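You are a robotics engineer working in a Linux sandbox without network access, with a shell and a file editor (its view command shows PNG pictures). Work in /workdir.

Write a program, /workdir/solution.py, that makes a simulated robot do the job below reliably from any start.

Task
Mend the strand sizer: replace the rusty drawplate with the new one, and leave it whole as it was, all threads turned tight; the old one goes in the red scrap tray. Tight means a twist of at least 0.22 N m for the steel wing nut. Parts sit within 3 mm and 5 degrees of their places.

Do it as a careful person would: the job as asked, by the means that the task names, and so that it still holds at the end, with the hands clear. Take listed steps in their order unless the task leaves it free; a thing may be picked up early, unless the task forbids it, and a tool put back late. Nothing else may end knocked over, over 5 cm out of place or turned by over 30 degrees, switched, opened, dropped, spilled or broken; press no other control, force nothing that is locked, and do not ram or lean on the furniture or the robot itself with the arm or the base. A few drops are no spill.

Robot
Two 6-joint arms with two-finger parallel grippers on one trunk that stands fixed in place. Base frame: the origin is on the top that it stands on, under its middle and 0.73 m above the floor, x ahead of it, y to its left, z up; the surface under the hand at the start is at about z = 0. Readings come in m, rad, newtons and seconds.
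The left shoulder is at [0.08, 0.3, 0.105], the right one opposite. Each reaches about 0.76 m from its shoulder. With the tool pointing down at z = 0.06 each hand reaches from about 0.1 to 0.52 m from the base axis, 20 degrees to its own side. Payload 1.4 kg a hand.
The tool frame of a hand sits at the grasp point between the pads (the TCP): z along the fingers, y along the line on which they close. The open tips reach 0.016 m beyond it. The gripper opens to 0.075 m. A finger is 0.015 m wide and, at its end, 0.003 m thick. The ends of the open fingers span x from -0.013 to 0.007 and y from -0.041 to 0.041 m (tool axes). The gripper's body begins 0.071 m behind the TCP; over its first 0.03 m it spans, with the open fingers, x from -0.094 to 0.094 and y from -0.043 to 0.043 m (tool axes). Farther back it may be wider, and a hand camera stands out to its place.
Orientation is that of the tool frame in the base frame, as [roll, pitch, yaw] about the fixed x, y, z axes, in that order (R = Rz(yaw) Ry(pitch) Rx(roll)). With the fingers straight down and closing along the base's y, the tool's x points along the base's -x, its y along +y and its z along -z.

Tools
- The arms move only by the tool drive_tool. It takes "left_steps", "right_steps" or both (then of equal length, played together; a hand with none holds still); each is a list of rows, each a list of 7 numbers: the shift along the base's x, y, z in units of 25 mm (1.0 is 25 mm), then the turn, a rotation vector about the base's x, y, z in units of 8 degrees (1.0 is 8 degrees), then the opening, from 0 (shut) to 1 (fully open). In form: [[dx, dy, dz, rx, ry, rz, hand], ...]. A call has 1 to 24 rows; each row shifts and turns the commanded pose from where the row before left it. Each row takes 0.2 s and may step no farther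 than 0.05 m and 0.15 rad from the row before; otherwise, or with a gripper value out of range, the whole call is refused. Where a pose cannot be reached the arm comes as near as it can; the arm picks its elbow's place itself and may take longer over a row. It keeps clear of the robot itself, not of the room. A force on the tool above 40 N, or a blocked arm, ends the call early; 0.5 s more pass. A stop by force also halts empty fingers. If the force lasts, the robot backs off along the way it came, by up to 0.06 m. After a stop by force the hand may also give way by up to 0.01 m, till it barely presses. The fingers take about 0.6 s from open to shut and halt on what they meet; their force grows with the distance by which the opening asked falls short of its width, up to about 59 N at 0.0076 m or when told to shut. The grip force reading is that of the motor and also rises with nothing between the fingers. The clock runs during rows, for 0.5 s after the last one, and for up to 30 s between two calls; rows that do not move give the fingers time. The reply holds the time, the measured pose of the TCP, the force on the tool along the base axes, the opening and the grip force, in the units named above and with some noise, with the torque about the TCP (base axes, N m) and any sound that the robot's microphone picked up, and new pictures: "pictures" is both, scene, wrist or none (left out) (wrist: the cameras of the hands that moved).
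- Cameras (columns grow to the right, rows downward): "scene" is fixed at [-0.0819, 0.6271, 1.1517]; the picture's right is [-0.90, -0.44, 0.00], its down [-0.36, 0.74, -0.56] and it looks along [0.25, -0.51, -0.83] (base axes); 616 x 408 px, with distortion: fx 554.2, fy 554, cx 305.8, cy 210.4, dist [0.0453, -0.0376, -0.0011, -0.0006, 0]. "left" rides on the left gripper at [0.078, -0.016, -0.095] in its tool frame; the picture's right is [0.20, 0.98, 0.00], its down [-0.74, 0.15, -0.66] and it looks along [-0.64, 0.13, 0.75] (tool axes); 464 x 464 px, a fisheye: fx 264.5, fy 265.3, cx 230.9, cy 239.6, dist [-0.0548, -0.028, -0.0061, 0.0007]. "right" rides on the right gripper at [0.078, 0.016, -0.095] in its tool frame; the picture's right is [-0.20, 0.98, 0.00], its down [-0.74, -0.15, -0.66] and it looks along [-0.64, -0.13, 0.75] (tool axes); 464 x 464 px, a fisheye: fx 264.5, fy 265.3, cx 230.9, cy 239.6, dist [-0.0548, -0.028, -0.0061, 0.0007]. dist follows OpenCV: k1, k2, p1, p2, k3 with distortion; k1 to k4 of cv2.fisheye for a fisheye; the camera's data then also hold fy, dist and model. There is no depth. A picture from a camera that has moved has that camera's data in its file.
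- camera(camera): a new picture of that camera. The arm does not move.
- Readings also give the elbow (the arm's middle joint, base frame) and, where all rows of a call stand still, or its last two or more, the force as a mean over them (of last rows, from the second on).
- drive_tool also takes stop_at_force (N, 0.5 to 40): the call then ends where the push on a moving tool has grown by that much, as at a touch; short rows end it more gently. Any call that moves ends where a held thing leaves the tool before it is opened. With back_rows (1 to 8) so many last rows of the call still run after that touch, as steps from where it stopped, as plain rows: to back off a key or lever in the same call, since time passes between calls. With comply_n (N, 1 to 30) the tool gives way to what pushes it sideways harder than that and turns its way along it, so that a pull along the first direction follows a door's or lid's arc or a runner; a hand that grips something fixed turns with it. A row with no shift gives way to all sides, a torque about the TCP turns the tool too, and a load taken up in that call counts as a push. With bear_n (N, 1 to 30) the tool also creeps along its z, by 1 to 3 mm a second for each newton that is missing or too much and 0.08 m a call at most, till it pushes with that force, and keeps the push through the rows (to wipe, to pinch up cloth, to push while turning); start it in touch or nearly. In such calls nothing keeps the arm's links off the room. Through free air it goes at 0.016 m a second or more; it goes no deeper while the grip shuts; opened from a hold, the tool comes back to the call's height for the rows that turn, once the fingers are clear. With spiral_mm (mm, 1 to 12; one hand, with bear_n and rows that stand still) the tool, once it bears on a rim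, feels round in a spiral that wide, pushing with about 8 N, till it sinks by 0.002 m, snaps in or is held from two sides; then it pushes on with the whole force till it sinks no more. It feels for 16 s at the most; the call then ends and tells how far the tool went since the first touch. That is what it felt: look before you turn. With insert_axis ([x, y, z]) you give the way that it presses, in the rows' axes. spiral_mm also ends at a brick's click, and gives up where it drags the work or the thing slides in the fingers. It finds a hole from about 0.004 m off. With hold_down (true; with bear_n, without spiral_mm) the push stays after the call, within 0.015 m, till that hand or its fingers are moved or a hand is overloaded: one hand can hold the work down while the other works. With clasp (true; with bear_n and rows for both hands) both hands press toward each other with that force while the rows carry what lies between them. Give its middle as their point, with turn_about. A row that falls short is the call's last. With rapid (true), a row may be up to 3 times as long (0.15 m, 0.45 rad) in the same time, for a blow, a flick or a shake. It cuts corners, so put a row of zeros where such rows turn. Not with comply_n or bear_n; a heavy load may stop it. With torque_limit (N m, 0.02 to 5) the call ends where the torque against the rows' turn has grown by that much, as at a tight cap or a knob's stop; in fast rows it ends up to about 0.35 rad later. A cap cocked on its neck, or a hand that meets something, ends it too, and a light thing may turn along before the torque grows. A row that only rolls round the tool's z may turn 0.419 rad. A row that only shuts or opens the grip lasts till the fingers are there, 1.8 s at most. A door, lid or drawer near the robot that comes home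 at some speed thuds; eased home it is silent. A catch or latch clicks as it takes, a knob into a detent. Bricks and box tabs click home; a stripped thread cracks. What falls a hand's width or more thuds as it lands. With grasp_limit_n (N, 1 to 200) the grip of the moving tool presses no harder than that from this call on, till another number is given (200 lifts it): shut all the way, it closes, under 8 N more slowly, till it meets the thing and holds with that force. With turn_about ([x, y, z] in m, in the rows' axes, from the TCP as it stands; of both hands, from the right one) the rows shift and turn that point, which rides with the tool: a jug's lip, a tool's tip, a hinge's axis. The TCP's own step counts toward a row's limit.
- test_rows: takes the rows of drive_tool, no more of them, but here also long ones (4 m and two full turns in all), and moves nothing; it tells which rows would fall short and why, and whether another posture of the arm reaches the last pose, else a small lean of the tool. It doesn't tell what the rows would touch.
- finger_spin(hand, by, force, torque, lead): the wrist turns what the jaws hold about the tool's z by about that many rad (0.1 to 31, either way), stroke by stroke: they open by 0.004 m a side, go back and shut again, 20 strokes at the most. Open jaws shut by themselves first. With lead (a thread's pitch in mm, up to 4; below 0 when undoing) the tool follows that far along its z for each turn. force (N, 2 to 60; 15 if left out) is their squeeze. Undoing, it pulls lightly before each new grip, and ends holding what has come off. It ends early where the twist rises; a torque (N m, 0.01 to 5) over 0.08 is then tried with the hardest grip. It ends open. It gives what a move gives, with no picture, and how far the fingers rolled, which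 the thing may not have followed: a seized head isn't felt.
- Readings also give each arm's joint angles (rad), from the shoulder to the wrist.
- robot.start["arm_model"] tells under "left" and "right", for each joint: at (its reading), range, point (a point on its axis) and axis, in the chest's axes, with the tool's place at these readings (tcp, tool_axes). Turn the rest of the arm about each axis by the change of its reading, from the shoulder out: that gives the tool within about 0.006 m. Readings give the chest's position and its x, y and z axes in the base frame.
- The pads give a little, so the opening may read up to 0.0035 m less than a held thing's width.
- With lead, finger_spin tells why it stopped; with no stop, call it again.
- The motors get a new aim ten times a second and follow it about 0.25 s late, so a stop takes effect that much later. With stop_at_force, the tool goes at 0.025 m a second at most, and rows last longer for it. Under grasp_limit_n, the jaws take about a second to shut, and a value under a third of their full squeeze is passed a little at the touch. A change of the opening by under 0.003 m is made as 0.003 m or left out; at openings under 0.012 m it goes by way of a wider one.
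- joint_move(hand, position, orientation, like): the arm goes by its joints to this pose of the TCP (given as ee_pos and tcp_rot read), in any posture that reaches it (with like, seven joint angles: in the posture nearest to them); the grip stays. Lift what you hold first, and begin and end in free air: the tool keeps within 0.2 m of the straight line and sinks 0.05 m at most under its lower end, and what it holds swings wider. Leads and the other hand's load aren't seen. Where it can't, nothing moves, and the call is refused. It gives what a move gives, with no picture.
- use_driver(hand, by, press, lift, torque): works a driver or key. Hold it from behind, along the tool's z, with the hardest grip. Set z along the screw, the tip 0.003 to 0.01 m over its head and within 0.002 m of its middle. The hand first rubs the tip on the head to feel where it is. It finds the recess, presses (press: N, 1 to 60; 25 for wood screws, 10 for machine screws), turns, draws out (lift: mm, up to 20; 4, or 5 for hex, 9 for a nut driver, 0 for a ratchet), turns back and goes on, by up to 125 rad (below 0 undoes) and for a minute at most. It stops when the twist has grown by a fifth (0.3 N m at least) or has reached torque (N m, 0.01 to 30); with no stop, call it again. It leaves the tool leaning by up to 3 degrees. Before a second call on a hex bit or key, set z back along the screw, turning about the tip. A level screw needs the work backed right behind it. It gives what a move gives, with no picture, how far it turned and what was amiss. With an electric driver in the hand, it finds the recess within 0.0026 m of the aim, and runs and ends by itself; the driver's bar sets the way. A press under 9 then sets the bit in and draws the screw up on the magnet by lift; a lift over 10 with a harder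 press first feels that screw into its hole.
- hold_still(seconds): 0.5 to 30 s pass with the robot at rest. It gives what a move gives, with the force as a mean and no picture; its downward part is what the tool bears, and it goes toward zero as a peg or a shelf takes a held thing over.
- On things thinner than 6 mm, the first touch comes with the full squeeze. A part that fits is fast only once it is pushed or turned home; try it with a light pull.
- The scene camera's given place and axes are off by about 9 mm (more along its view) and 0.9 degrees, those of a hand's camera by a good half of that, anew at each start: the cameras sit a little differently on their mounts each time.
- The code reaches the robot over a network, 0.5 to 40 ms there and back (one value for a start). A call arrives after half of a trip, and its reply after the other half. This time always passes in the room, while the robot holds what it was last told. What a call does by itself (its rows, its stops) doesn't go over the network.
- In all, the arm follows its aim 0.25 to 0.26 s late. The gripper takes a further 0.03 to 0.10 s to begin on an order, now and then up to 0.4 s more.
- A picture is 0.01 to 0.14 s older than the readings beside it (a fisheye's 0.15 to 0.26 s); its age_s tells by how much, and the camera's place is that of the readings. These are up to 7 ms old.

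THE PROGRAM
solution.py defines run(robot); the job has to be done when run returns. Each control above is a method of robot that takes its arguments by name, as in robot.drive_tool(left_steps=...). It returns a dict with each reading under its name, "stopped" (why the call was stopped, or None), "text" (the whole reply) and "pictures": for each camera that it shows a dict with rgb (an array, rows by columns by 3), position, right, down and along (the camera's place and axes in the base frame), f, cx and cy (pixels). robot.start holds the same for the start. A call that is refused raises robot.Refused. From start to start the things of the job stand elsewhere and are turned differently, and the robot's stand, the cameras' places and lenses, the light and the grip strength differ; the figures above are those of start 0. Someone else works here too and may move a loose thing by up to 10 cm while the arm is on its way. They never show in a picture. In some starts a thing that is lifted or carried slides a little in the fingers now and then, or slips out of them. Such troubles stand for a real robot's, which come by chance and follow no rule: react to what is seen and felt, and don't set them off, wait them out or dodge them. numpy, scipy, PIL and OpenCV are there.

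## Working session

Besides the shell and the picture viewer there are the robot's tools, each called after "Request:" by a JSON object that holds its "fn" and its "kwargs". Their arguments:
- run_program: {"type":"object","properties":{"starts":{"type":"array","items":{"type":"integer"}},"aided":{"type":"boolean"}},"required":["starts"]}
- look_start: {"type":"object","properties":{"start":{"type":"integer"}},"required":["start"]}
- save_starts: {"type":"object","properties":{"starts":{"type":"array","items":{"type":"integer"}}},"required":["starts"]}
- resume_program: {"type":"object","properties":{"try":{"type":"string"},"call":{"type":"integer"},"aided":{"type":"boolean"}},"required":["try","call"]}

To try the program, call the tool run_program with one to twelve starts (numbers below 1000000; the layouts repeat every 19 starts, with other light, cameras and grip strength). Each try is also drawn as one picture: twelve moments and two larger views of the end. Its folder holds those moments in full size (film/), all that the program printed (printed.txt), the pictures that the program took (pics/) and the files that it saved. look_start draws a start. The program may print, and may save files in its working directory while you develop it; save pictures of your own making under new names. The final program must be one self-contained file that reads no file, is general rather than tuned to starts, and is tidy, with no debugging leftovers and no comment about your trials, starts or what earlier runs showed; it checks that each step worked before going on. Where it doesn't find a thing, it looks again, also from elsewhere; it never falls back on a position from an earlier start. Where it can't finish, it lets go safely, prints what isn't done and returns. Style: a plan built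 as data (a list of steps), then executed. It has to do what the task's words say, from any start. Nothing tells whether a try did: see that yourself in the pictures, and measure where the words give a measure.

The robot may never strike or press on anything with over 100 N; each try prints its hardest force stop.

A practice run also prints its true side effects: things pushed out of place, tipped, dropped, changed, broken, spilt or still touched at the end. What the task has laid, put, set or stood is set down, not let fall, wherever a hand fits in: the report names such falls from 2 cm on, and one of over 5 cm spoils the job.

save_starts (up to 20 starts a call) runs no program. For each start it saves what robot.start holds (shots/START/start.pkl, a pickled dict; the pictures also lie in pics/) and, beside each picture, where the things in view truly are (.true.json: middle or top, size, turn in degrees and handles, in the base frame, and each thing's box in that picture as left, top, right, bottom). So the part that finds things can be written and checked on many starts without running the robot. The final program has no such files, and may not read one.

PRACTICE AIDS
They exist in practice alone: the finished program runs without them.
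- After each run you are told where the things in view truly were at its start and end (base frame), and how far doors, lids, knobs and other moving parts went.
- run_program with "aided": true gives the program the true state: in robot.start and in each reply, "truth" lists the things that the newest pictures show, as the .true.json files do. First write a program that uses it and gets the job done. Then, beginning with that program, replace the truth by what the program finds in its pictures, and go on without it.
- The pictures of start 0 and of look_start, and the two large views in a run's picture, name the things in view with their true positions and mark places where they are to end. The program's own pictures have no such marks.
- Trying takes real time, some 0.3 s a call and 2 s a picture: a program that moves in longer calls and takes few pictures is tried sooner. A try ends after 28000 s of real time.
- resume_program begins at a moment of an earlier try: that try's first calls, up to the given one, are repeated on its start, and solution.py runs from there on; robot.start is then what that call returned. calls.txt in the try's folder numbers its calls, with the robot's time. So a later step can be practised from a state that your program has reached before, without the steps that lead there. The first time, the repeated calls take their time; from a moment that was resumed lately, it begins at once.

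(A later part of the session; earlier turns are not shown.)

View /workdir/tmp/s0.png

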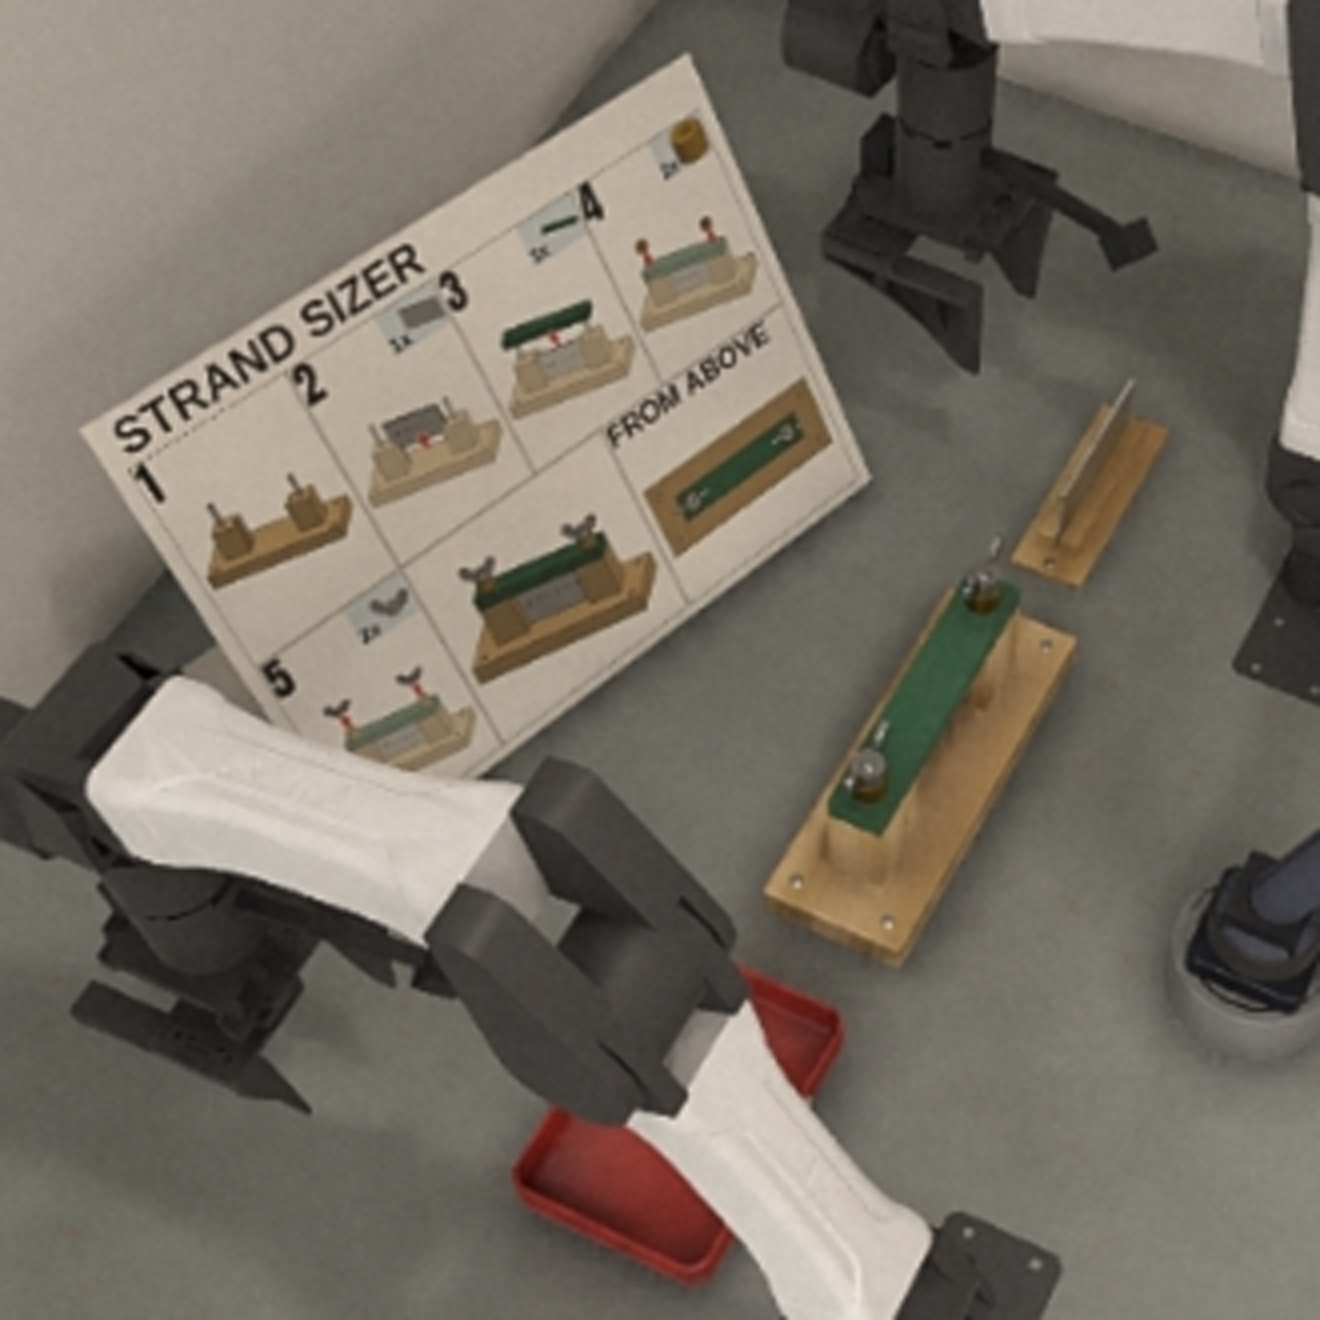

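View /workdir/tmp/sheet0.png

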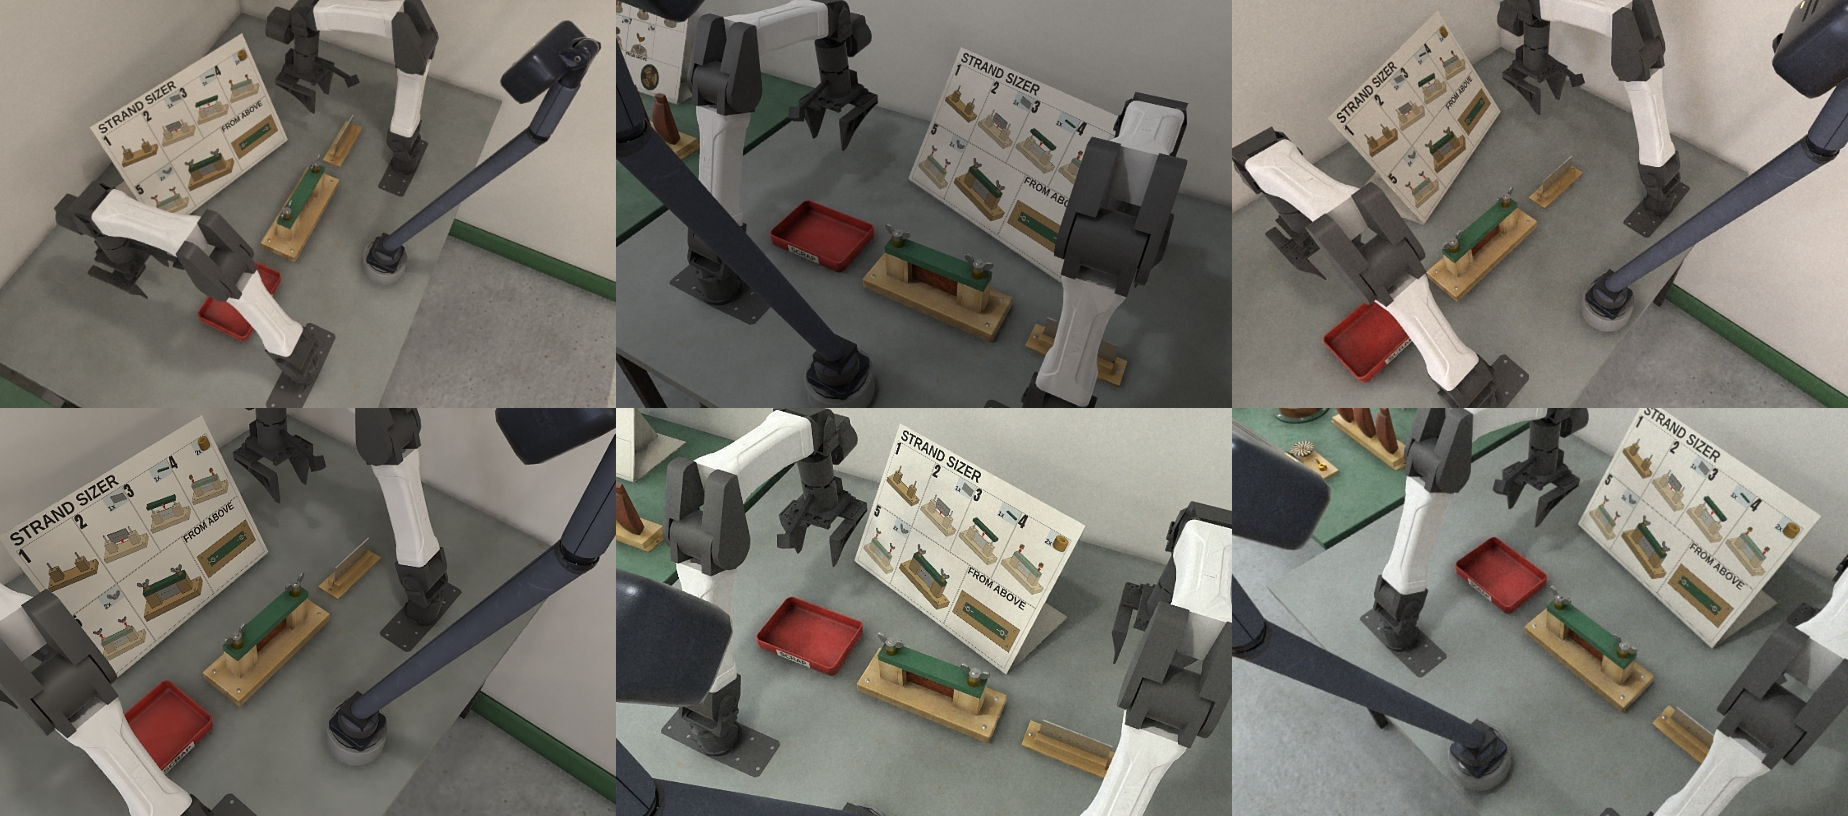

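```bash
cd /workdir; python3 -c "
import json,pickle
for i in range(19):
    t=json.load(open(f'shots/{i}/pics/000_scene.true.json'))['things']
    d=pickle.load(open(f'shots/{i}/start.pkl','rb'))
    print(i,'scene',d['pictures']['scene']['position'],d['pictures']['scene']['f'],'L',d['left_ee_pos'],'R',d['right_ee_pos'], d['pictures']['left']['f'],d['pictures']['left']['rgb'].shape)
    for x in t:
        if x['name'] in ('sizer scrap',): continue
        print('    ',x['name'],x.get('centre'),x['size'],x['yaw'],x.get('tilt'))
" | head -230
```

```text
0 scene [-0.0819  0.6271  1.1517] 554.2 L [0.4, 0.298, 0.1139] R [0.3069, -0.2981, 0.1308] 264.5 (464, 464, 3)
     new drawplate [0.23, -0.29, 0.034] [0.11, 0.003, 0.055] -90.0 0
     green clamp bar [0.23, -0.04, 0.088] [0.184, 0.034, 0.016] -90.0 0
     brass collar [0.23, 0.034, 0.103] [0.021, 0.022, 0.014] -90.0 0
     brass collar [0.23, -0.114, 0.103] [0.021, 0.022, 0.014] -90.0 0
     steel wing nut [0.23, 0.034, 0.122] [0.049, 0.019, 0.023] -90.0 0
     steel wing nut [0.23, -0.114, 0.122] [0.049, 0.019, 0.023] -90.0 0
     red scrap tray [0.25, 0.22, 0.015] [0.17, 0.12, 0.03] -90.0 0
     leaflet [0.525, -0.066, 0.133] [0.42, 0.193, 0.265] -109.0 0
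     narrow key stave [0.335, 0.72, 0.073] [0.038, 0.044, 0.131] 180.0 0
1 scene [-0.3315 -0.325   0.7452] 554.2 L [0.3969, 0.2979, 0.1314] R [0.3065, -0.2977, 0.1306] 264.5 (464, 464, 3)
     new drawplate [0.23, -0.29, 0.034] [0.11, 0.003, 0.055] -90.0 0
     green clamp bar [0.23, -0.04, 0.088] [0.184, 0.034, 0.016] -90.0 0
     brass collar [0.23, 0.034, 0.103] [0.021, 0.022, 0.014] -90.0 0
     brass collar [0.23, -0.114, 0.103] [0.021, 0.022, 0.014] -90.0 0
     steel wing nut [0.23, 0.034, 0.122] [0.049, 0.019, 0.023] -90.0 0
     steel wing nut [0.23, -0.114, 0.122] [0.049, 0.019, 0.023] -90.0 0
     rusty drawplate [0.23, -0.04, 0.052] [0.11, 0.003, 0.055] -90.0 0
     red scrap tray [0.25, 0.22, 0.015] [0.17, 0.12, 0.03] -90.0 0
     leaflet [0.521, -0.058, 0.133] [0.42, 0.193, 0.265] -109.0 0
     narrow key stave [0.335, 0.72, 0.073] [0.038, 0.044, 0.131] 180.0 0
2 scene [-0.1553  0.4226  0.8514] 461.3 L [0.3986, 0.2982, 0.1313] R [0.3983, -0.2977, 0.1309] 264.5 (464, 464, 3)
     new drawplate [0.28, -0.19, 0.034] [0.11, 0.003, 0.055] -90.0 0
     green clamp bar [0.28, 0.06, 0.088] [0.184, 0.034, 0.016] -90.0 0
     brass collar [0.28, 0.134, 0.103] [0.021, 0.022, 0.014] -90.0 0
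     brass collar [0.28, -0.014, 0.103] [0.021, 0.022, 0.014] -90.0 0
     steel wing nut [0.28, 0.134, 0.122] [0.049, 0.019, 0.023] -90.0 0
     steel wing nut [0.28, -0.014, 0.122] [0.049, 0.019, 0.023] -90.0 0
     rusty drawplate [0.28, 0.06, 0.052] [0.11, 0.003, 0.055] -90.0 0
     red scrap tray [0.3, 0.32, 0.015] [0.17, 0.12, 0.03] -90.0 0
     leaflet [0.592, -0.07, 0.133] [0.42, 0.193, 0.265] -71.0 0
3 scene [-0.1844  0.363   0.8495] 554.2 L [0.3993, 0.2976, 0.1207] R [0.3988, -0.2977, 0.1307] 264.5 (464, 464, 3)
     new drawplate [0.23, -0.29, 0.034] [0.11, 0.003, 0.055] -90.0 0
     green clamp bar [0.23, -0.04, 0.088] [0.184, 0.034, 0.016] -90.0 0
     brass collar [0.23, 0.034, 0.103] [0.021, 0.022, 0.014] -90.0 0
     brass collar [0.23, -0.114, 0.103] [0.021, 0.022, 0.014] -90.0 0
     steel wing nut [0.23, 0.034, 0.122] [0.049, 0.019, 0.023] -90.0 0
     steel wing nut [0.23, -0.114, 0.122] [0.049, 0.019, 0.023] -90.0 0
     rusty drawplate [0.23, -0.04, 0.052] [0.11, 0.003, 0.055] -90.0 0
     red scrap tray [0.25, 0.22, 0.015] [0.17, 0.12, 0.03] -90.0 0
     leaflet [0.49, -0.01, 0.133] [0.42, 0.193, 0.265] -89.0 0
     narrow key stave [0.335, 0.72, 0.073] [0.038, 0.044, 0.131] 180.0 0
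4 scene [-0.2169 -0.2003  0.8443] 554.2 L [0.3977, 0.2979, 0.1356] R [0.3988, -0.2977, 0.1308] 264.5 (464, 464, 3)
     new drawplate [0.28, -0.24, 0.034] [0.11, 0.003, 0.055] -90.0 0
     green clamp bar [0.28, 0.01, 0.088] [0.184, 0.034, 0.016] -90.0 0
     brass collar [0.28, 0.084, 0.103] [0.021, 0.022, 0.014] -90.0 0
     brass collar [0.28, -0.064, 0.103] [0.021, 0.022, 0.014] -90.0 0
     steel wing nut [0.28, 0.084, 0.122] [0.049, 0.019, 0.023] -90.0 0
     steel wing nut [0.28, -0.064, 0.122] [0.049, 0.019, 0.023] -90.0 0
     rusty drawplate [0.28, 0.01, 0.052] [0.11, 0.003, 0.055] -90.0 0
     red scrap tray [0.3, 0.27, 0.015] [0.17, 0.12, 0.03] -90.0 0
     leaflet [0.538, 0.068, 0.133] [0.42, 0.193, 0.265] -110.0 0
5 scene [-0.158  -0.2822  0.8467] 521.3 L [0.3998, 0.2974, 0.1103] R [0.3976, -0.2975, 0.1307] 264.5 (464, 464, 3)
     new drawplate [0.28, -0.24, 0.034] [0.11, 0.003, 0.055] -90.0 0
     green clamp bar [0.28, 0.01, 0.088] [0.184, 0.034, 0.016] -90.0 0
     brass collar [0.28, 0.084, 0.103] [0.021, 0.022, 0.014] -90.0 0
     brass collar [0.28, -0.064, 0.103] [0.021, 0.022, 0.014] -90.0 0
     steel wing nut [0.28, 0.084, 0.122] [0.049, 0.019, 0.023] -90.0 0
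     steel wing nut [0.28, -0.064, 0.122] [0.049, 0.019, 0.023] -90.0 0
     rusty drawplate [0.28, 0.01, 0.052] [0.11, 0.003, 0.055] -90.0 0
     red scrap tray [0.3, 0.27, 0.015] [0.17, 0.12, 0.03] -90.0 0
     leaflet [0.594, 0.038, 0.133] [0.42, 0.193, 0.265] -100.0 0
6 scene [-0.3667  0.4732  0.555 ] 536.6 L [0.3987, 0.2977, 0.1255] R [0.3995, -0.2977, 0.1305] 264.5 (464, 464, 3)
     new drawplate [0.23, -0.29, 0.034] [0.11, 0.003, 0.055] -90.0 0
     green clamp bar [0.23, -0.04, 0.088] [0.184, 0.034, 0.016] -90.0 0
     brass collar [0.23, 0.034, 0.103] [0.021, 0.022, 0.014] -90.0 0
     brass collar [0.23, -0.114, 0.103] [0.021, 0.022, 0.014] -90.0 0
     steel wing nut [0.23, 0.034, 0.122] [0.049, 0.019, 0.023] -90.0 0
     steel wing nut [0.23, -0.114, 0.122] [0.049, 0.019, 0.023] -90.0 0
     rusty drawplate [0.23, -0.04, 0.052] [0.11, 0.003, 0.055] -90.0 0
     red scrap tray [0.25, 0.22, 0.015] [0.17, 0.12, 0.03] -90.0 0
     leaflet [0.502, -0.111, 0.133] [0.42, 0.193, 0.265] -74.0 0
     narrow key stave [0.335, 0.72, 0.073] [0.038, 0.044, 0.131] 180.0 0
7 scene [-0.4712 -0.5559  1.0588] 554.2 L [0.3972, 0.298, 0.1315] R [0.3978, -0.298, 0.1309] 264.5 (464, 464, 3)
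     new drawplate [0.23, -0.34, 0.034] [0.11, 0.003, 0.055] -90.0 0
     green clamp bar [0.23, -0.09, 0.088] [0.184, 0.034, 0.016] -90.0 0
     brass collar [0.23, -0.016, 0.103] [0.021, 0.022, 0.014] -90.0 0
     brass collar [0.23, -0.164, 0.103] [0.021, 0.022, 0.014] -90.0 0
     steel wing nut [0.23, -0.016, 0.122] [0.049, 0.019, 0.023] -90.0 0
     steel wing nut [0.23, -0.164, 0.122] [0.049, 0.019, 0.023] -90.0 0
     rusty drawplate [0.23, -0.09, 0.052] [0.11, 0.003, 0.055] -90.0 0
     red scrap tray [0.25, 0.17, 0.015] [0.17, 0.12, 0.03] -90.0 0
     leaflet [0.493, -0.006, 0.133] [0.42, 0.193, 0.265] -101.0 0
     narrow key stave [0.335, 0.67, 0.073] [0.038, 0.044, 0.131] 180.0 0
8 scene [-0.2531  0.4662  0.6453] 500.8 L [0.3992, 0.2974, 0.1173] R [0.3975, -0.2976, 0.1311] 264.5 (464, 464, 3)
     new drawplate [0.28, -0.29, 0.034] [0.11, 0.003, 0.055] -90.0 0
     green clamp bar [0.28, -0.04, 0.088] [0.184, 0.034, 0.016] -90.0 0
     brass collar [0.28, 0.034, 0.103] [0.021, 0.022, 0.014] -90.0 0
     brass collar [0.28, -0.114, 0.103] [0.021, 0.022, 0.014] -90.0 0
     steel wing nut [0.28, 0.034, 0.122] [0.049, 0.019, 0.023] -90.0 0
     steel wing nut [0.28, -0.114, 0.122] [0.049, 0.019, 0.023] -90.0 0
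     rusty drawplate [0.28, -0.04, 0.052] [0.11, 0.003, 0.055] -90.0 0
     red scrap tray [0.3, 0.22, 0.015] [0.17, 0.12, 0.03] -90.0 0
     leaflet [0.545, -0.004, 0.133] [0.42, 0.193, 0.265] -79.0 0
     narrow key stave [0.385, 0.72, 0.073] [0.038, 0.044, 0.131] 180.0 0
9 scene [0.0739 0.0245 1.0394] 554.2 L [0.3999, 0.2975, 0.1155] R [0.3983, -0.2985, 0.1308] 264.5 (464, 464, 3)
     new drawplate [0.28, -0.19, 0.034] [0.11, 0.003, 0.055] -90.0 0
     green clamp bar [0.28, 0.06, 0.088] [0.184, 0.034, 0.016] -90.0 0
     brass collar [0.28, 0.134, 0.103] [0.021, 0.022, 0.014] -90.0 0
     brass collar [0.28, -0.014, 0.103] [0.021, 0.022, 0.014] -90.0 0
     steel wing nut [0.28, 0.134, 0.122] [0.049, 0.019, 0.023] -90.0 0
     steel wing nut [0.28, -0.014, 0.122] [0.049, 0.019, 0.023] -90.0 0
     red scrap tray [0.3, 0.32, 0.015] [0.17, 0.12, 0.03] -90.0 0
     leaflet [0.565, 0.17, 0.133] [0.42, 0.193, 0.265] -74.0 0
10 scene [-0.2046  0.5562  1.1346] 554.2 L [0.3995, 0.2979, 0.1207] R [0.3991, -0.2983, 0.1308] 264.5 (464, 464, 3)
     new drawplate [0.28, -0.29, 0.034] [0.11, 0.003, 0.055] -90.0 0
     green clamp bar [0.28, -0.04, 0.088] [0.184, 0.034, 0.016] -90.0 0
     brass collar [0.28, 0.034, 0.103] [0.021, 0.022, 0.014] -90.0 0
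     brass collar [0.28, -0.114, 0.103] [0.021, 0.022, 0.014] -90.0 0
     steel wing nut [0.28, 0.034, 0.122] [0.049, 0.019, 0.023] -90.0 0
     steel wing nut [0.28, -0.114, 0.122] [0.049, 0.019, 0.023] -90.0 0
     rusty drawplate [0.28, -0.04, 0.052] [0.11, 0.003, 0.055] -90.0 0
     red scrap tray [0.3, 0.22, 0.015] [0.17, 0.12, 0.03] -90.0 0
     leaflet [0.542, -0.168, 0.133] [0.42, 0.193, 0.265] -95.0 0
     narrow key stave [0.385, 0.72, 0.073] [0.038, 0.044, 0.131] 180.0 0
11 scene [-0.1182 -0.1129  1.0481] 554.2 L [0.3989, 0.298, 0.1248] R [0.307, -0.2981, 0.1306] 264.5 (464, 464, 3)
     new drawplate [0.18, -0.39, 0.034] [0.11, 0.003, 0.055] -90.0 0
     green clamp bar [0.18, -0.14, 0.088] [0.184, 0.034, 0.016] -90.0 0
     brass collar [0.18, -0.066, 0.103] [0.021, 0.022, 0.014] -90.0 0
     brass collar [0.18, -0.214, 0.103] [0.021, 0.022, 0.014] -90.0 0
     steel wing nut [0.18, -0.066, 0.122] [0.049, 0.019, 0.023] -90.0 0
     steel wing nut [0.18, -0.214, 0.122] [0.049, 0.019, 0.023] -90.0 0
     leaflet [0.429, -0.275, 0.133] [0.42, 0.193, 0.265] -82.0 0
     red scrap tray [0.2, 0.12, 0.015] [0.17, 0.12, 0.03] -90.0 0
     narrow key stave [0.285, 0.62, 0.073] [0.038, 0.044, 0.131] 180.0 0
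     narrow key stave [0.285, 0.715, 0.073] [0.038, 0.044, 0.131] 180.0 0
12 scene [-0.3056  0.4071  0.7097] 554.2 L [0.3991, 0.2981, 0.1126] R [0.3987, -0.2975, 0.1308] 264.5 (464, 464, 3)
     new drawplate [0.23, -0.29, 0.034] [0.11, 0.003, 0.055] -90.0 0
     green clamp bar [0.23, -0.04, 0.088] [0.184, 0.034, 0.016] -90.0 0
     brass collar [0.23, 0.034, 0.103] [0.021, 0.022, 0.014] -90.0 0
     brass collar [0.23, -0.114, 0.103] [0.021, 0.022, 0.014] -90.0 0
     steel wing nut [0.23, 0.034, 0.122] [0.049, 0.019, 0.023] -90.0 0
     steel wing nut [0.23, -0.114, 0.122] [0.049, 0.019, 0.023] -90.0 0
     rusty drawplate [0.23, -0.04, 0.052] [0.11, 0.003, 0.055] -90.0 0
     leaflet [0.49, -0.154, 0.133] [0.42, 0.193, 0.265] -70.0 0
     red scrap tray [0.25, 0.22, 0.015] [0.17, 0.12, 0.03] -90.0 0
     narrow key stave [0.335, 0.72, 0.073] [0.038, 0.044, 0.131] 180.0 0
13 scene [-0.2573  0.3844  0.7885] 549.9 L [0.3993, 0.2972, 0.1202] R [0.3985, -0.2977, 0.131] 264.5 (464, 464, 3)
     new drawplate [0.23, -0.39, 0.034] [0.11, 0.003, 0.055] -90.0 0
     green clamp bar [0.23, -0.14, 0.088] [0.184, 0.034, 0.016] -90.0 0
     brass collar [0.23, -0.066, 0.103] [0.021, 0.022, 0.014] -90.0 0
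     brass collar [0.23, -0.214, 0.103] [0.021, 0.022, 0.014] -90.0 0
     steel wing nut [0.23, -0.066, 0.122] [0.049, 0.019, 0.023] -90.0 0
     steel wing nut [0.23, -0.214, 0.122] [0.049, 0.019, 0.023] -90.0 0
     rusty drawplate [0.23, -0.14, 0.052] [0.11, 0.003, 0.055] -90.0 0
     leaflet [0.497, -0.22, 0.133] [0.42, 0.193, 0.265] -79.0 0
     red scrap tray [0.25, 0.12, 0.015] [0.17, 0.12, 0.03] -90.0 0
     narrow key stave [0.335, 0.62, 0.073] [0.038, 0.044, 0.131] 180.0 0
14 scene [-0.299  -0.4051  0.7444] 554.2 L [0.3987, 0.2978, 0.1239] R [0.4001, -0.2988, 0.1303] 264.5 (464, 464, 3)
     new drawplate [0.23, -0.29, 0.034] [0.11, 0.003, 0.055] -90.0 0
     green clamp bar [0.23, -0.04, 0.088] [0.184, 0.034, 0.016] -90.0 0
     brass collar [0.23, 0.034, 0.103] [0.021, 0.022, 0.014] -90.0 0
     brass collar [0.23, -0.114, 0.103] [0.021, 0.022, 0.014] -90.0 0
     steel wing nut [0.23, 0.034, 0.122] [0.049, 0.019, 0.023] -90.0 0
     steel wing nut [0.23, -0.114, 0.122] [0.049, 0.019, 0.023] -90.0 0
     rusty drawplate [0.23, -0.04, 0.052] [0.11, 0.003, 0.055] -90.0 0
     red scrap tray [0.25, 0.22, 0.015] [0.17, 0.12, 0.03] -90.0 0
     leaflet [0.488, -0.02, 0.133] [0.42, 0.193, 0.265] -99.0 0
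     narrow key stave [0.335, 0.72, 0.073] [0.038, 0.044, 0.131] 180.0 0
15 scene [-0.0413  0.497   0.808 ] 554.2 L [0.3981, 0.2973, 0.1313] R [0.3977, -0.2978, 0.131] 264.5 (464, 464, 3)
     new drawplate [0.23, -0.34, 0.034] [0.11, 0.003, 0.055] -90.0 0
     green clamp bar [0.23, -0.09, 0.088] [0.184, 0.034, 0.016] -90.0 0
     brass collar [0.23, -0.016, 0.103] [0.021, 0.022, 0.014] -90.0 0
     brass collar [0.23, -0.164, 0.103] [0.021, 0.022, 0.014] -90.0 0
     steel wing nut [0.23, -0.016, 0.122] [0.049, 0.019, 0.023] -90.0 0
     steel wing nut [0.23, -0.164, 0.122] [0.049, 0.019, 0.023] -90.0 0
     rusty drawplate [0.23, -0.09, 0.052] [0.11, 0.003, 0.055] -90.0 0
     red scrap tray [0.25, 0.17, 0.015] [0.17, 0.12, 0.03] -90.0 0
     leaflet [0.514, -0.013, 0.133] [0.42, 0.193, 0.265] -96.0 0
     narrow key stave [0.335, 0.67, 0.073] [0.038, 0.044, 0.131] 180.0 0
16 scene [-0.1044  0.4254  0.8562] 554.2 L [0.3981, 0.2974, 0.1334] R [0.3995, -0.2977, 0.1307] 264.5 (464, 464, 3)
     new drawplate [0.23, -0.29, 0.034] [0.11, 0.003, 0.055] -90.0 0
     green clamp bar [0.23, -0.04, 0.088] [0.184, 0.034, 0.016] -90.0 0
     brass collar [0.23, 0.034, 0.103] [0.021, 0.022, 0.014] -90.0 0
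     brass collar [0.23, -0.114, 0.103] [0.021, 0.022, 0.014] -90.0 0
     steel wing nut [0.23, 0.034, 0.122] [0.049, 0.019, 0.023] -90.0 0
     steel wing nut [0.23, -0.114, 0.122] [0.049, 0.019, 0.023] -90.0 0
     rusty drawplate [0.23, -0.04, 0.052] [0.11, 0.003, 0.055] -90.0 0
     red scrap tray [0.25, 0.22, 0.015] [0.17, 0.12, 0.03] -90.0 0
     leaflet [0.576, -0.048, 0.133] [0.42, 0.193, 0.265] -77.0 0
     narrow key stave [0.335, 0.72, 0.073] [0.038, 0.044, 0.131] 180.0 0
17 scene [0.0825 0.0325 1.0228] 532.0 L [0.3987, 0.2977, 0.1283] R [0.3981, -0.2977, 0.1307] 264.5 (464, 464, 3)
     new drawplate [0.28, -0.24, 0.034] [0.11, 0.003, 0.055] -90.0 0
     green clamp bar [0.28, 0.01, 0.088] [0.184, 0.034, 0.016] -90.0 0
     brass collar [0.28, 0.084, 0.103] [0.021, 0.022, 0.014] -90.0 0
     brass collar [0.28, -0.064, 0.103] [0.021, 0.022, 0.014] -90.0 0
     steel wing nut [0.28, 0.084, 0.122] [0.049, 0.019, 0.023] -90.0 0
     steel wing nut [0.28, -0.064, 0.122] [0.049, 0.019, 0.023] -90.0 0
     red scrap tray [0.3, 0.27, 0.015] [0.17, 0.12, 0.03] -90.0 0
     leaflet [0.566, -0.117, 0.133] [0.42, 0.193, 0.265] -109.0 0
18 scene [-0.307   0.431   0.6127] 554.2 L [0.3985, 0.298, 0.1314] R [0.3986, -0.2983, 0.1308] 264.5 (464, 464, 3)
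     new drawplate [0.28, -0.29, 0.034] [0.11, 0.003, 0.055] -90.0 0
     green clamp bar [0.28, -0.04, 0.088] [0.184, 0.034, 0.016] -90.0 0
     brass collar [0.28, 0.034, 0.103] [0.021, 0.022, 0.014] -90.0 0
     brass collar [0.28, -0.114, 0.103] [0.021, 0.022, 0.014] -90.0 0
     steel wing nut [0.28, 0.034, 0.122] [0.049, 0.019, 0.023] -90.0 0
     steel wing nut [0.28, -0.114, 0.122] [0.049, 0.019, 0.023] -90.0 0
     rusty drawplate [0.28, -0.04, 0.052] [0.11, 0.003, 0.055] -90.0 0
     red scrap tray [0.3, 0.22, 0.015] [0.17, 0.12, 0.03] -90.0 0
     leaflet [0.56, 0.004, 0.133] [0.42, 0.193, 0.265] -82.0 0
     narrow key stave [0.385, 0.72, 0.073] [0.038, 0.044, 0.131] 180.0 0
```

View /workdir/tmp/sheet6.png

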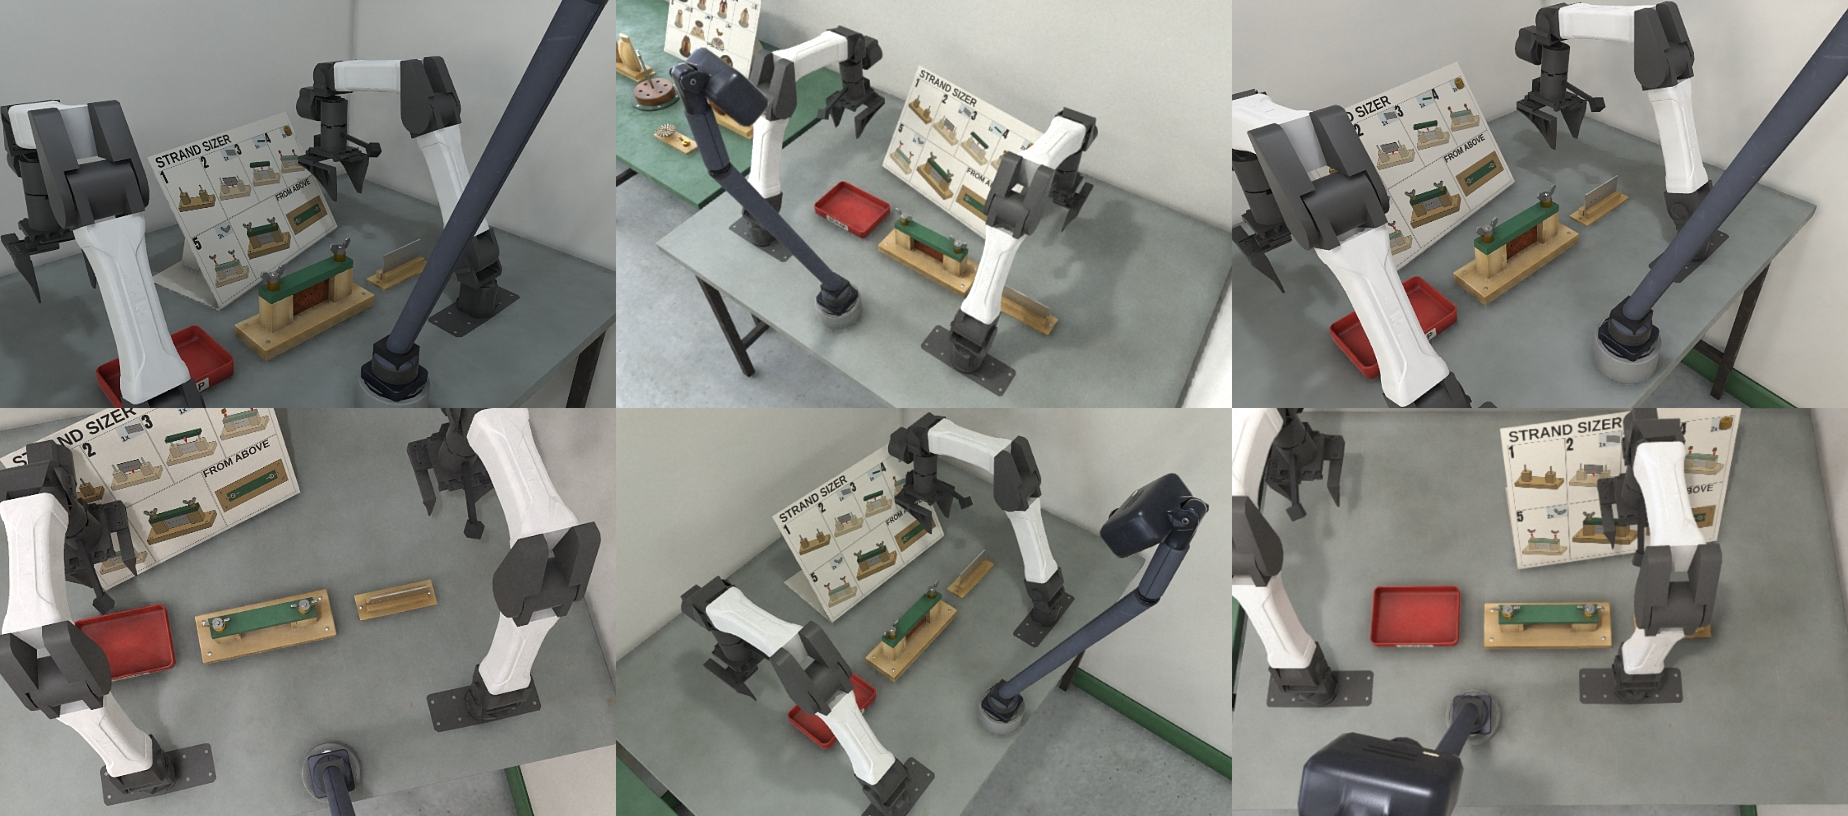

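View /workdir/tmp/sheet12.png

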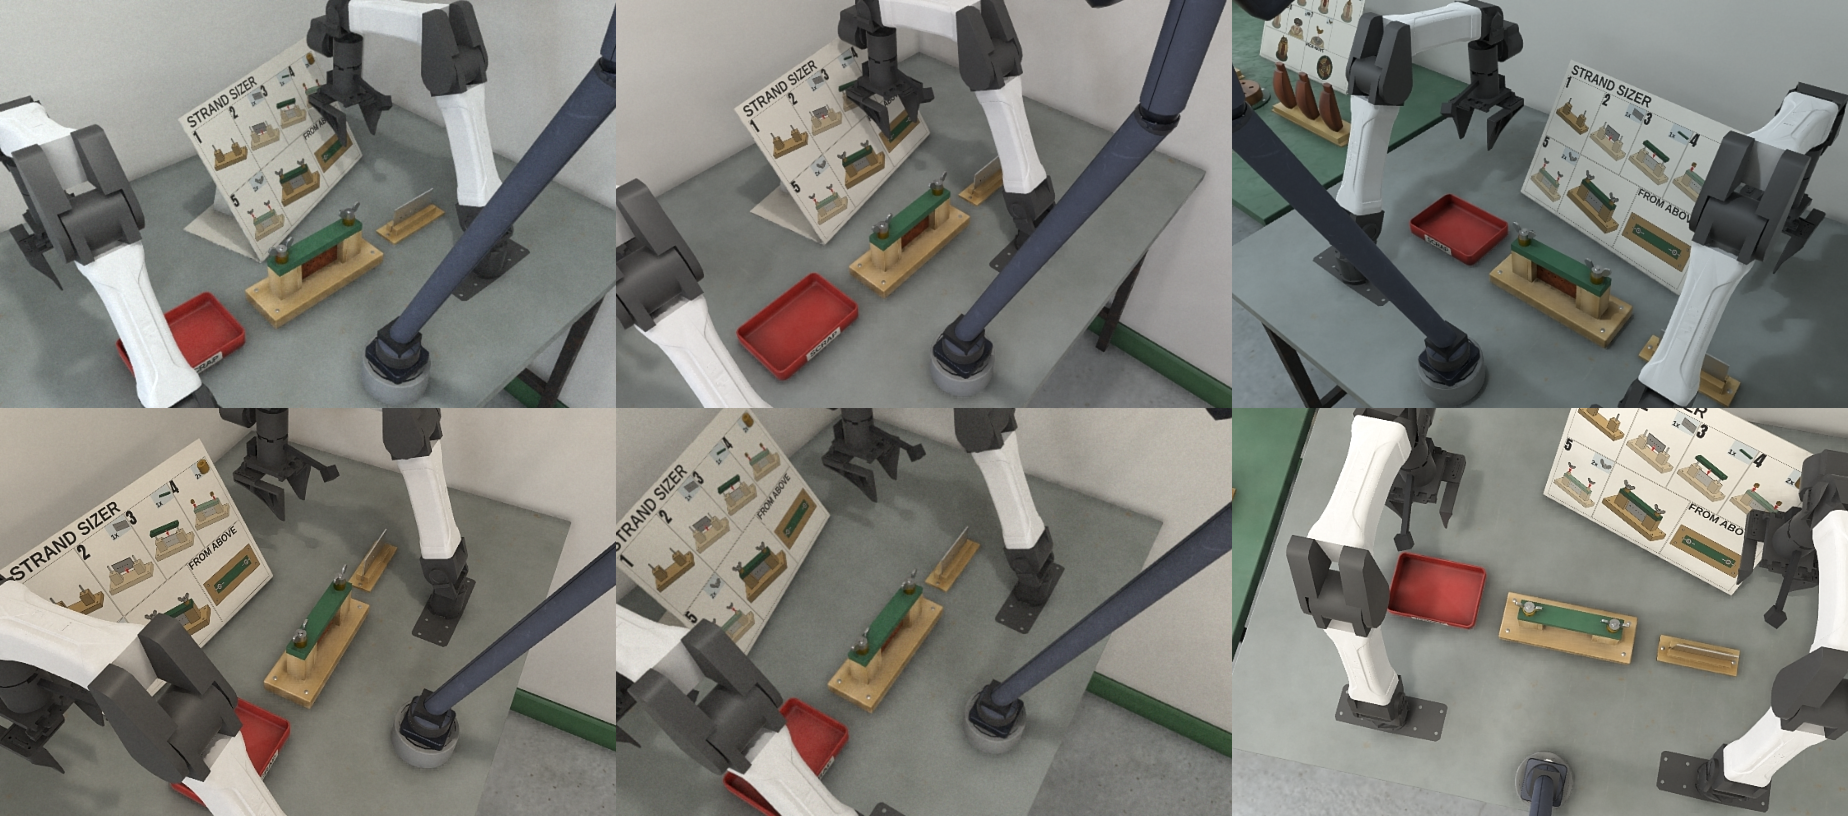

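```bash
cd /workdir; cat > solution.py <<'EOF'
import numpy as np, pickle, os, time, sys
from scipy.spatial.transform import Rotation as Rot

LOG=[]
def down(yaw_deg, pitch_deg=0):
    R0=np.diag([-1.,1,-1])
    return Rot.from_euler('z',yaw_deg,degrees=True).as_matrix()@Rot.from_euler('y',pitch_deg,degrees=True).as_matrix()@R0
def pose(r,h):
    return np.array(r[h+'_ee_pos']),Rot.from_euler('xyz',r[h+'_tcp_rot']).as_matrix()
def run(robot):
    print(os.getcwd(), os.listdir('.'), os.cpu_count(), os.path.exists('/workdir/shots'))
    print([a for a in dir(robot) if not a.startswith('_')])
    r=robot.start
    print(r.get('truth'))
    cmd={h:pose(r,h) for h in ('left','right')}
    def go(h,p,R,g=1.0,pic='wrist'):
        p0,R0=cmd[h]
        d=np.array(p)-p0; w=Rot.from_matrix(R@R0.T).as_rotvec()
        n=max(1,int(np.ceil(max(np.linalg.norm(d)/0.03,np.linalg.norm(w)/0.13))))
        rows=[list(d/n/0.025)+list(np.degrees(w)/n/8)+[g]]*n+[[0,0,0,0,0,0,g]]*2
        t=time.time()
        r=robot.drive_tool(**{h+'_steps':rows},pictures=pic)
        cmd[h]=(np.array(p),R)
        pm,Rm=pose(r,h)
        print(h,'cmd',np.round(p,4),'err mm',np.round((pm-p)*1000,1),'deg',np.round(np.degrees(Rot.from_matrix(Rm@R.T).as_rotvec()),2),'F',r[h+'_wrist_force'],r['stopped'],'t',r['clock'],round(time.time()-t,1), r[h+'_joint angles'])
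        LOG.append(r)
        return r
    r=go('right',[0.30,-0.3,0.22],down(0))
    print(r['text'])
    go('right',[0.27,-0.15,0.22],down(30))
    go('right',[0.27,-0.04,0.2],down(0))
    go('right',[0.23,-0.04,0.2],down(90))
    go('right',[0.23,-0.114,0.17],down(90))
    go('right',[0.23,-0.114,0.16],down(0))
    go('right',[0.20,-0.04,0.16],down(0,-20))
    go('right',[0.20,-0.04,0.22],down(0,0))
    go('right',[0.23,-0.29,0.22],down(0,0))
    go('right',[0.23,-0.29,0.1],down(0,0))
    go('right',[0.23,-0.29,0.1],down(90,0))
    go('right',[0.23,-0.29,0.2],down(0,0))
    go('left',[0.30,0.3,0.22],down(0))
    go('left',[0.25,0.22,0.2],down(-30))
    go('left',[0.23,0.034,0.2],down(-90))
    go('left',[0.23,0.034,0.16],down(-90))
    go('left',[0.23,0.034,0.16],down(0))
    pickle.dump(LOG,open('log.pkl','wb'))
EOF
```

```text
(no output)
```

Request:
{"fn": "run_program", "kwargs": {"starts": [3], "aided": true}}

```text
start 3: the program ran to its end; ended at 39 s after 17 calls; force stops 1, the hardest at 53 N; side effects: none; picture: runs/003_start3/film.png
truly, at the start (base frame, m): new drawplate middle [0.23, -0.29, 0.034], turned -90.0 degrees; green clamp bar middle [0.23, -0.04, 0.088], turned -90.0 degrees; brass collar middle [0.23, 0.034, 0.103], turned -90.0 degrees; brass collar middle [0.23, -0.114, 0.103], turned -90.0 degrees; steel wing nut middle [0.23, 0.034, 0.122], turned -90.0 degrees; steel wing nut middle [0.23, -0.114, 0.122], turned -90.0 degrees; rusty drawplate middle [0.23, -0.04, 0.052], turned -90.0 degrees; sizer scrap top [0.25, 0.22, 0.004], turned -90.0 degrees; red scrap tray middle [0.25, 0.22, 0.015], turned -90.0 degrees; leaflet middle [0.49, -0.01, 0.133], turned -89.0 degrees; narrow key stave middle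 [0.335, 0.72, 0.073], turned 180.0 degrees
truly, at the end (base frame, m): new drawplate middle [0.23, -0.29, 0.034], turned -90.0 degrees; green clamp bar middle [0.23, -0.04, 0.088], turned -90.0 degrees; brass collar middle [0.23, 0.034, 0.103], turned -90.0 degrees; brass collar middle [0.23, -0.114, 0.103], turned -90.0 degrees; steel wing nut middle [0.23, 0.034, 0.122], turned -90.0 degrees; steel wing nut middle [0.23, -0.114, 0.122], turned -90.0 degrees; rusty drawplate middle [0.23, -0.04, 0.052], turned -90.0 degrees; sizer scrap top [0.25, 0.22, 0.004], turned -90.0 degrees; leaflet middle [0.49, -0.01, 0.133], turned -89.0 degrees; red scrap tray middle [0.25, 0.22, 0.015], turned -90.0 degrees
.8 5.3 [0.688, 0.501, 0.0, 1.091, 1.536, 1.573, 0.712]
right cmd [ 0.23 -0.04  0.2 ] err mm [ 50.9  -8.7 -50.4] deg [ 0.51 -0.04 -2.07] F [1.0, 1.0, 0.7] None t 8.3 8.9 [0.923, 0.386, 0.0, 1.264, 1.487, 1.566, -0.611]
right cmd [ 0.23  -0.114  0.17 ] err mm [ 52.3  -6.2 -49.9] deg [ 0.63 -0.33 -1.79] F [1.6, 0.3, 2.0] None t 9.9 7.3 [0.784, 0.159, 0.0, 1.672, 1.3, 1.567, -0.756]
right cmd [ 0.23  -0.114  0.16 ] err mm [ 51.2  -7.6 -49.9] deg [ 0.31 -0.52 -1.29] F [0.6, 0.4, -0.1] None t 13.4 12.2 [0.59, 0.171, 0.0, 1.696, 1.265, 1.573, 0.613]
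right cmd [ 0.2  -0.04  0.16] err mm [ 51.3  -6.6 -50.4] deg [ 0.72 -0.58 -1.43] F [0.6, 1.0, 0.7] None t 14.9 5.0 [0.965, 0.07, 0.0, 1.801, 1.056, 1.862, 0.962]
right cmd [ 0.2  -0.04  0.22] err mm [ 52.   -7.3 -49.7] deg [ 0.19 -0.81 -1.69] F [-1.5, -0.8, -0.6] None t 16.4 4.9 [0.82, 0.29, 0.0, 1.309, 1.531, 1.578, 0.85]
right cmd [ 0.23 -0.29  0.22] err mm [ 51.3 -10.3 -50.3] deg [-0.1 -0.8 -1.7] F [-0.8, -0.6, -0.5] None t 19.2 5.8 [-0.005, -0.026, 0.0, 1.672, 1.484, 1.573, 0.024]
right cmd [ 0.23 -0.29  0.1 ] err mm [ 50.9  -8.5 -50.2] deg [-0.1  -0.69 -1.58] F [0.3, -0.4, 0.9] None t 20.9 4.8 [0.002, 0.007, 0.0, 2.119, 1.002, 1.573, 0.028]
right cmd [ 0.23 -0.29  0.1 ] err mm [ 51.4  -7.7 -49.7] deg [ 0.63 -0.05 -2.07] F [0.2, 0.4, -0.3] None t 24.4 8.6 [0.197, -0.127, 0.0, 2.243, 1.023, 1.56, -1.337]
right cmd [ 0.23 -0.29  0.2 ] err mm [ 52.3  -8.4 -51.1] deg [ 0.03 -0.57 -1.47] F [-1.1, -0.4, -0.4] None t 27.9 7.8 [0.002, -0.03, 0.0, 1.759, 1.401, 1.571, 0.028]
left cmd [0.3  0.3  0.22] err mm [ 46.2  -1.1 -46.9] deg [-0.21 -0.29  0.09] F [0.2, 0.2, 0.6] None t 29.1 3.8 [0.002, 0.237, 0.0, 1.365, 1.534, 1.567, 0.003]
left cmd [0.25 0.22 0.2 ] err mm [ 44.2  -1.5 -47.4] deg [-0.36  0.01  0.17] F [1.5, -0.5, -0.3] None t 31.0 5.0 [0.36, 0.075, 0.0, 1.637, 1.428, 1.564, -0.161]
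left cmd [0.23  0.034 0.2  ] err mm [ 45.8  -1.2 -49. ] deg [-0.52  0.2   0.3 ] F [-1.1, 1.7, -0.6] None t 33.7 7.8 [0.96, 0.428, 0.0, 1.197, 1.511, 1.562, -0.606]
left cmd [0.23  0.034 0.16 ] err mm [ 43.3   0.7 -20.6] deg [-2.12 -0.73  0.31] F [-0.2, 0.8, 5.1] stopped in row 3 (left hand): the force on the tool passed its limit at 53 N (the readings are from after the stop); the commanded pose is now the measured one t 35.0 5.3 [0.962, 0.374, 0.0, 1.316, 1.414, 1.56, -0.604]
left cmd [0.23  0.034 0.16 ] err mm [ 42.8  -0.5 -22.1] deg [ 0.89 -1.78 -0.02] F [0.4, -0.4, 0.0] None t 38.5 10.5 [0.819, 0.377, 0.0, 1.319, 1.435, 1.604, 0.819]
```

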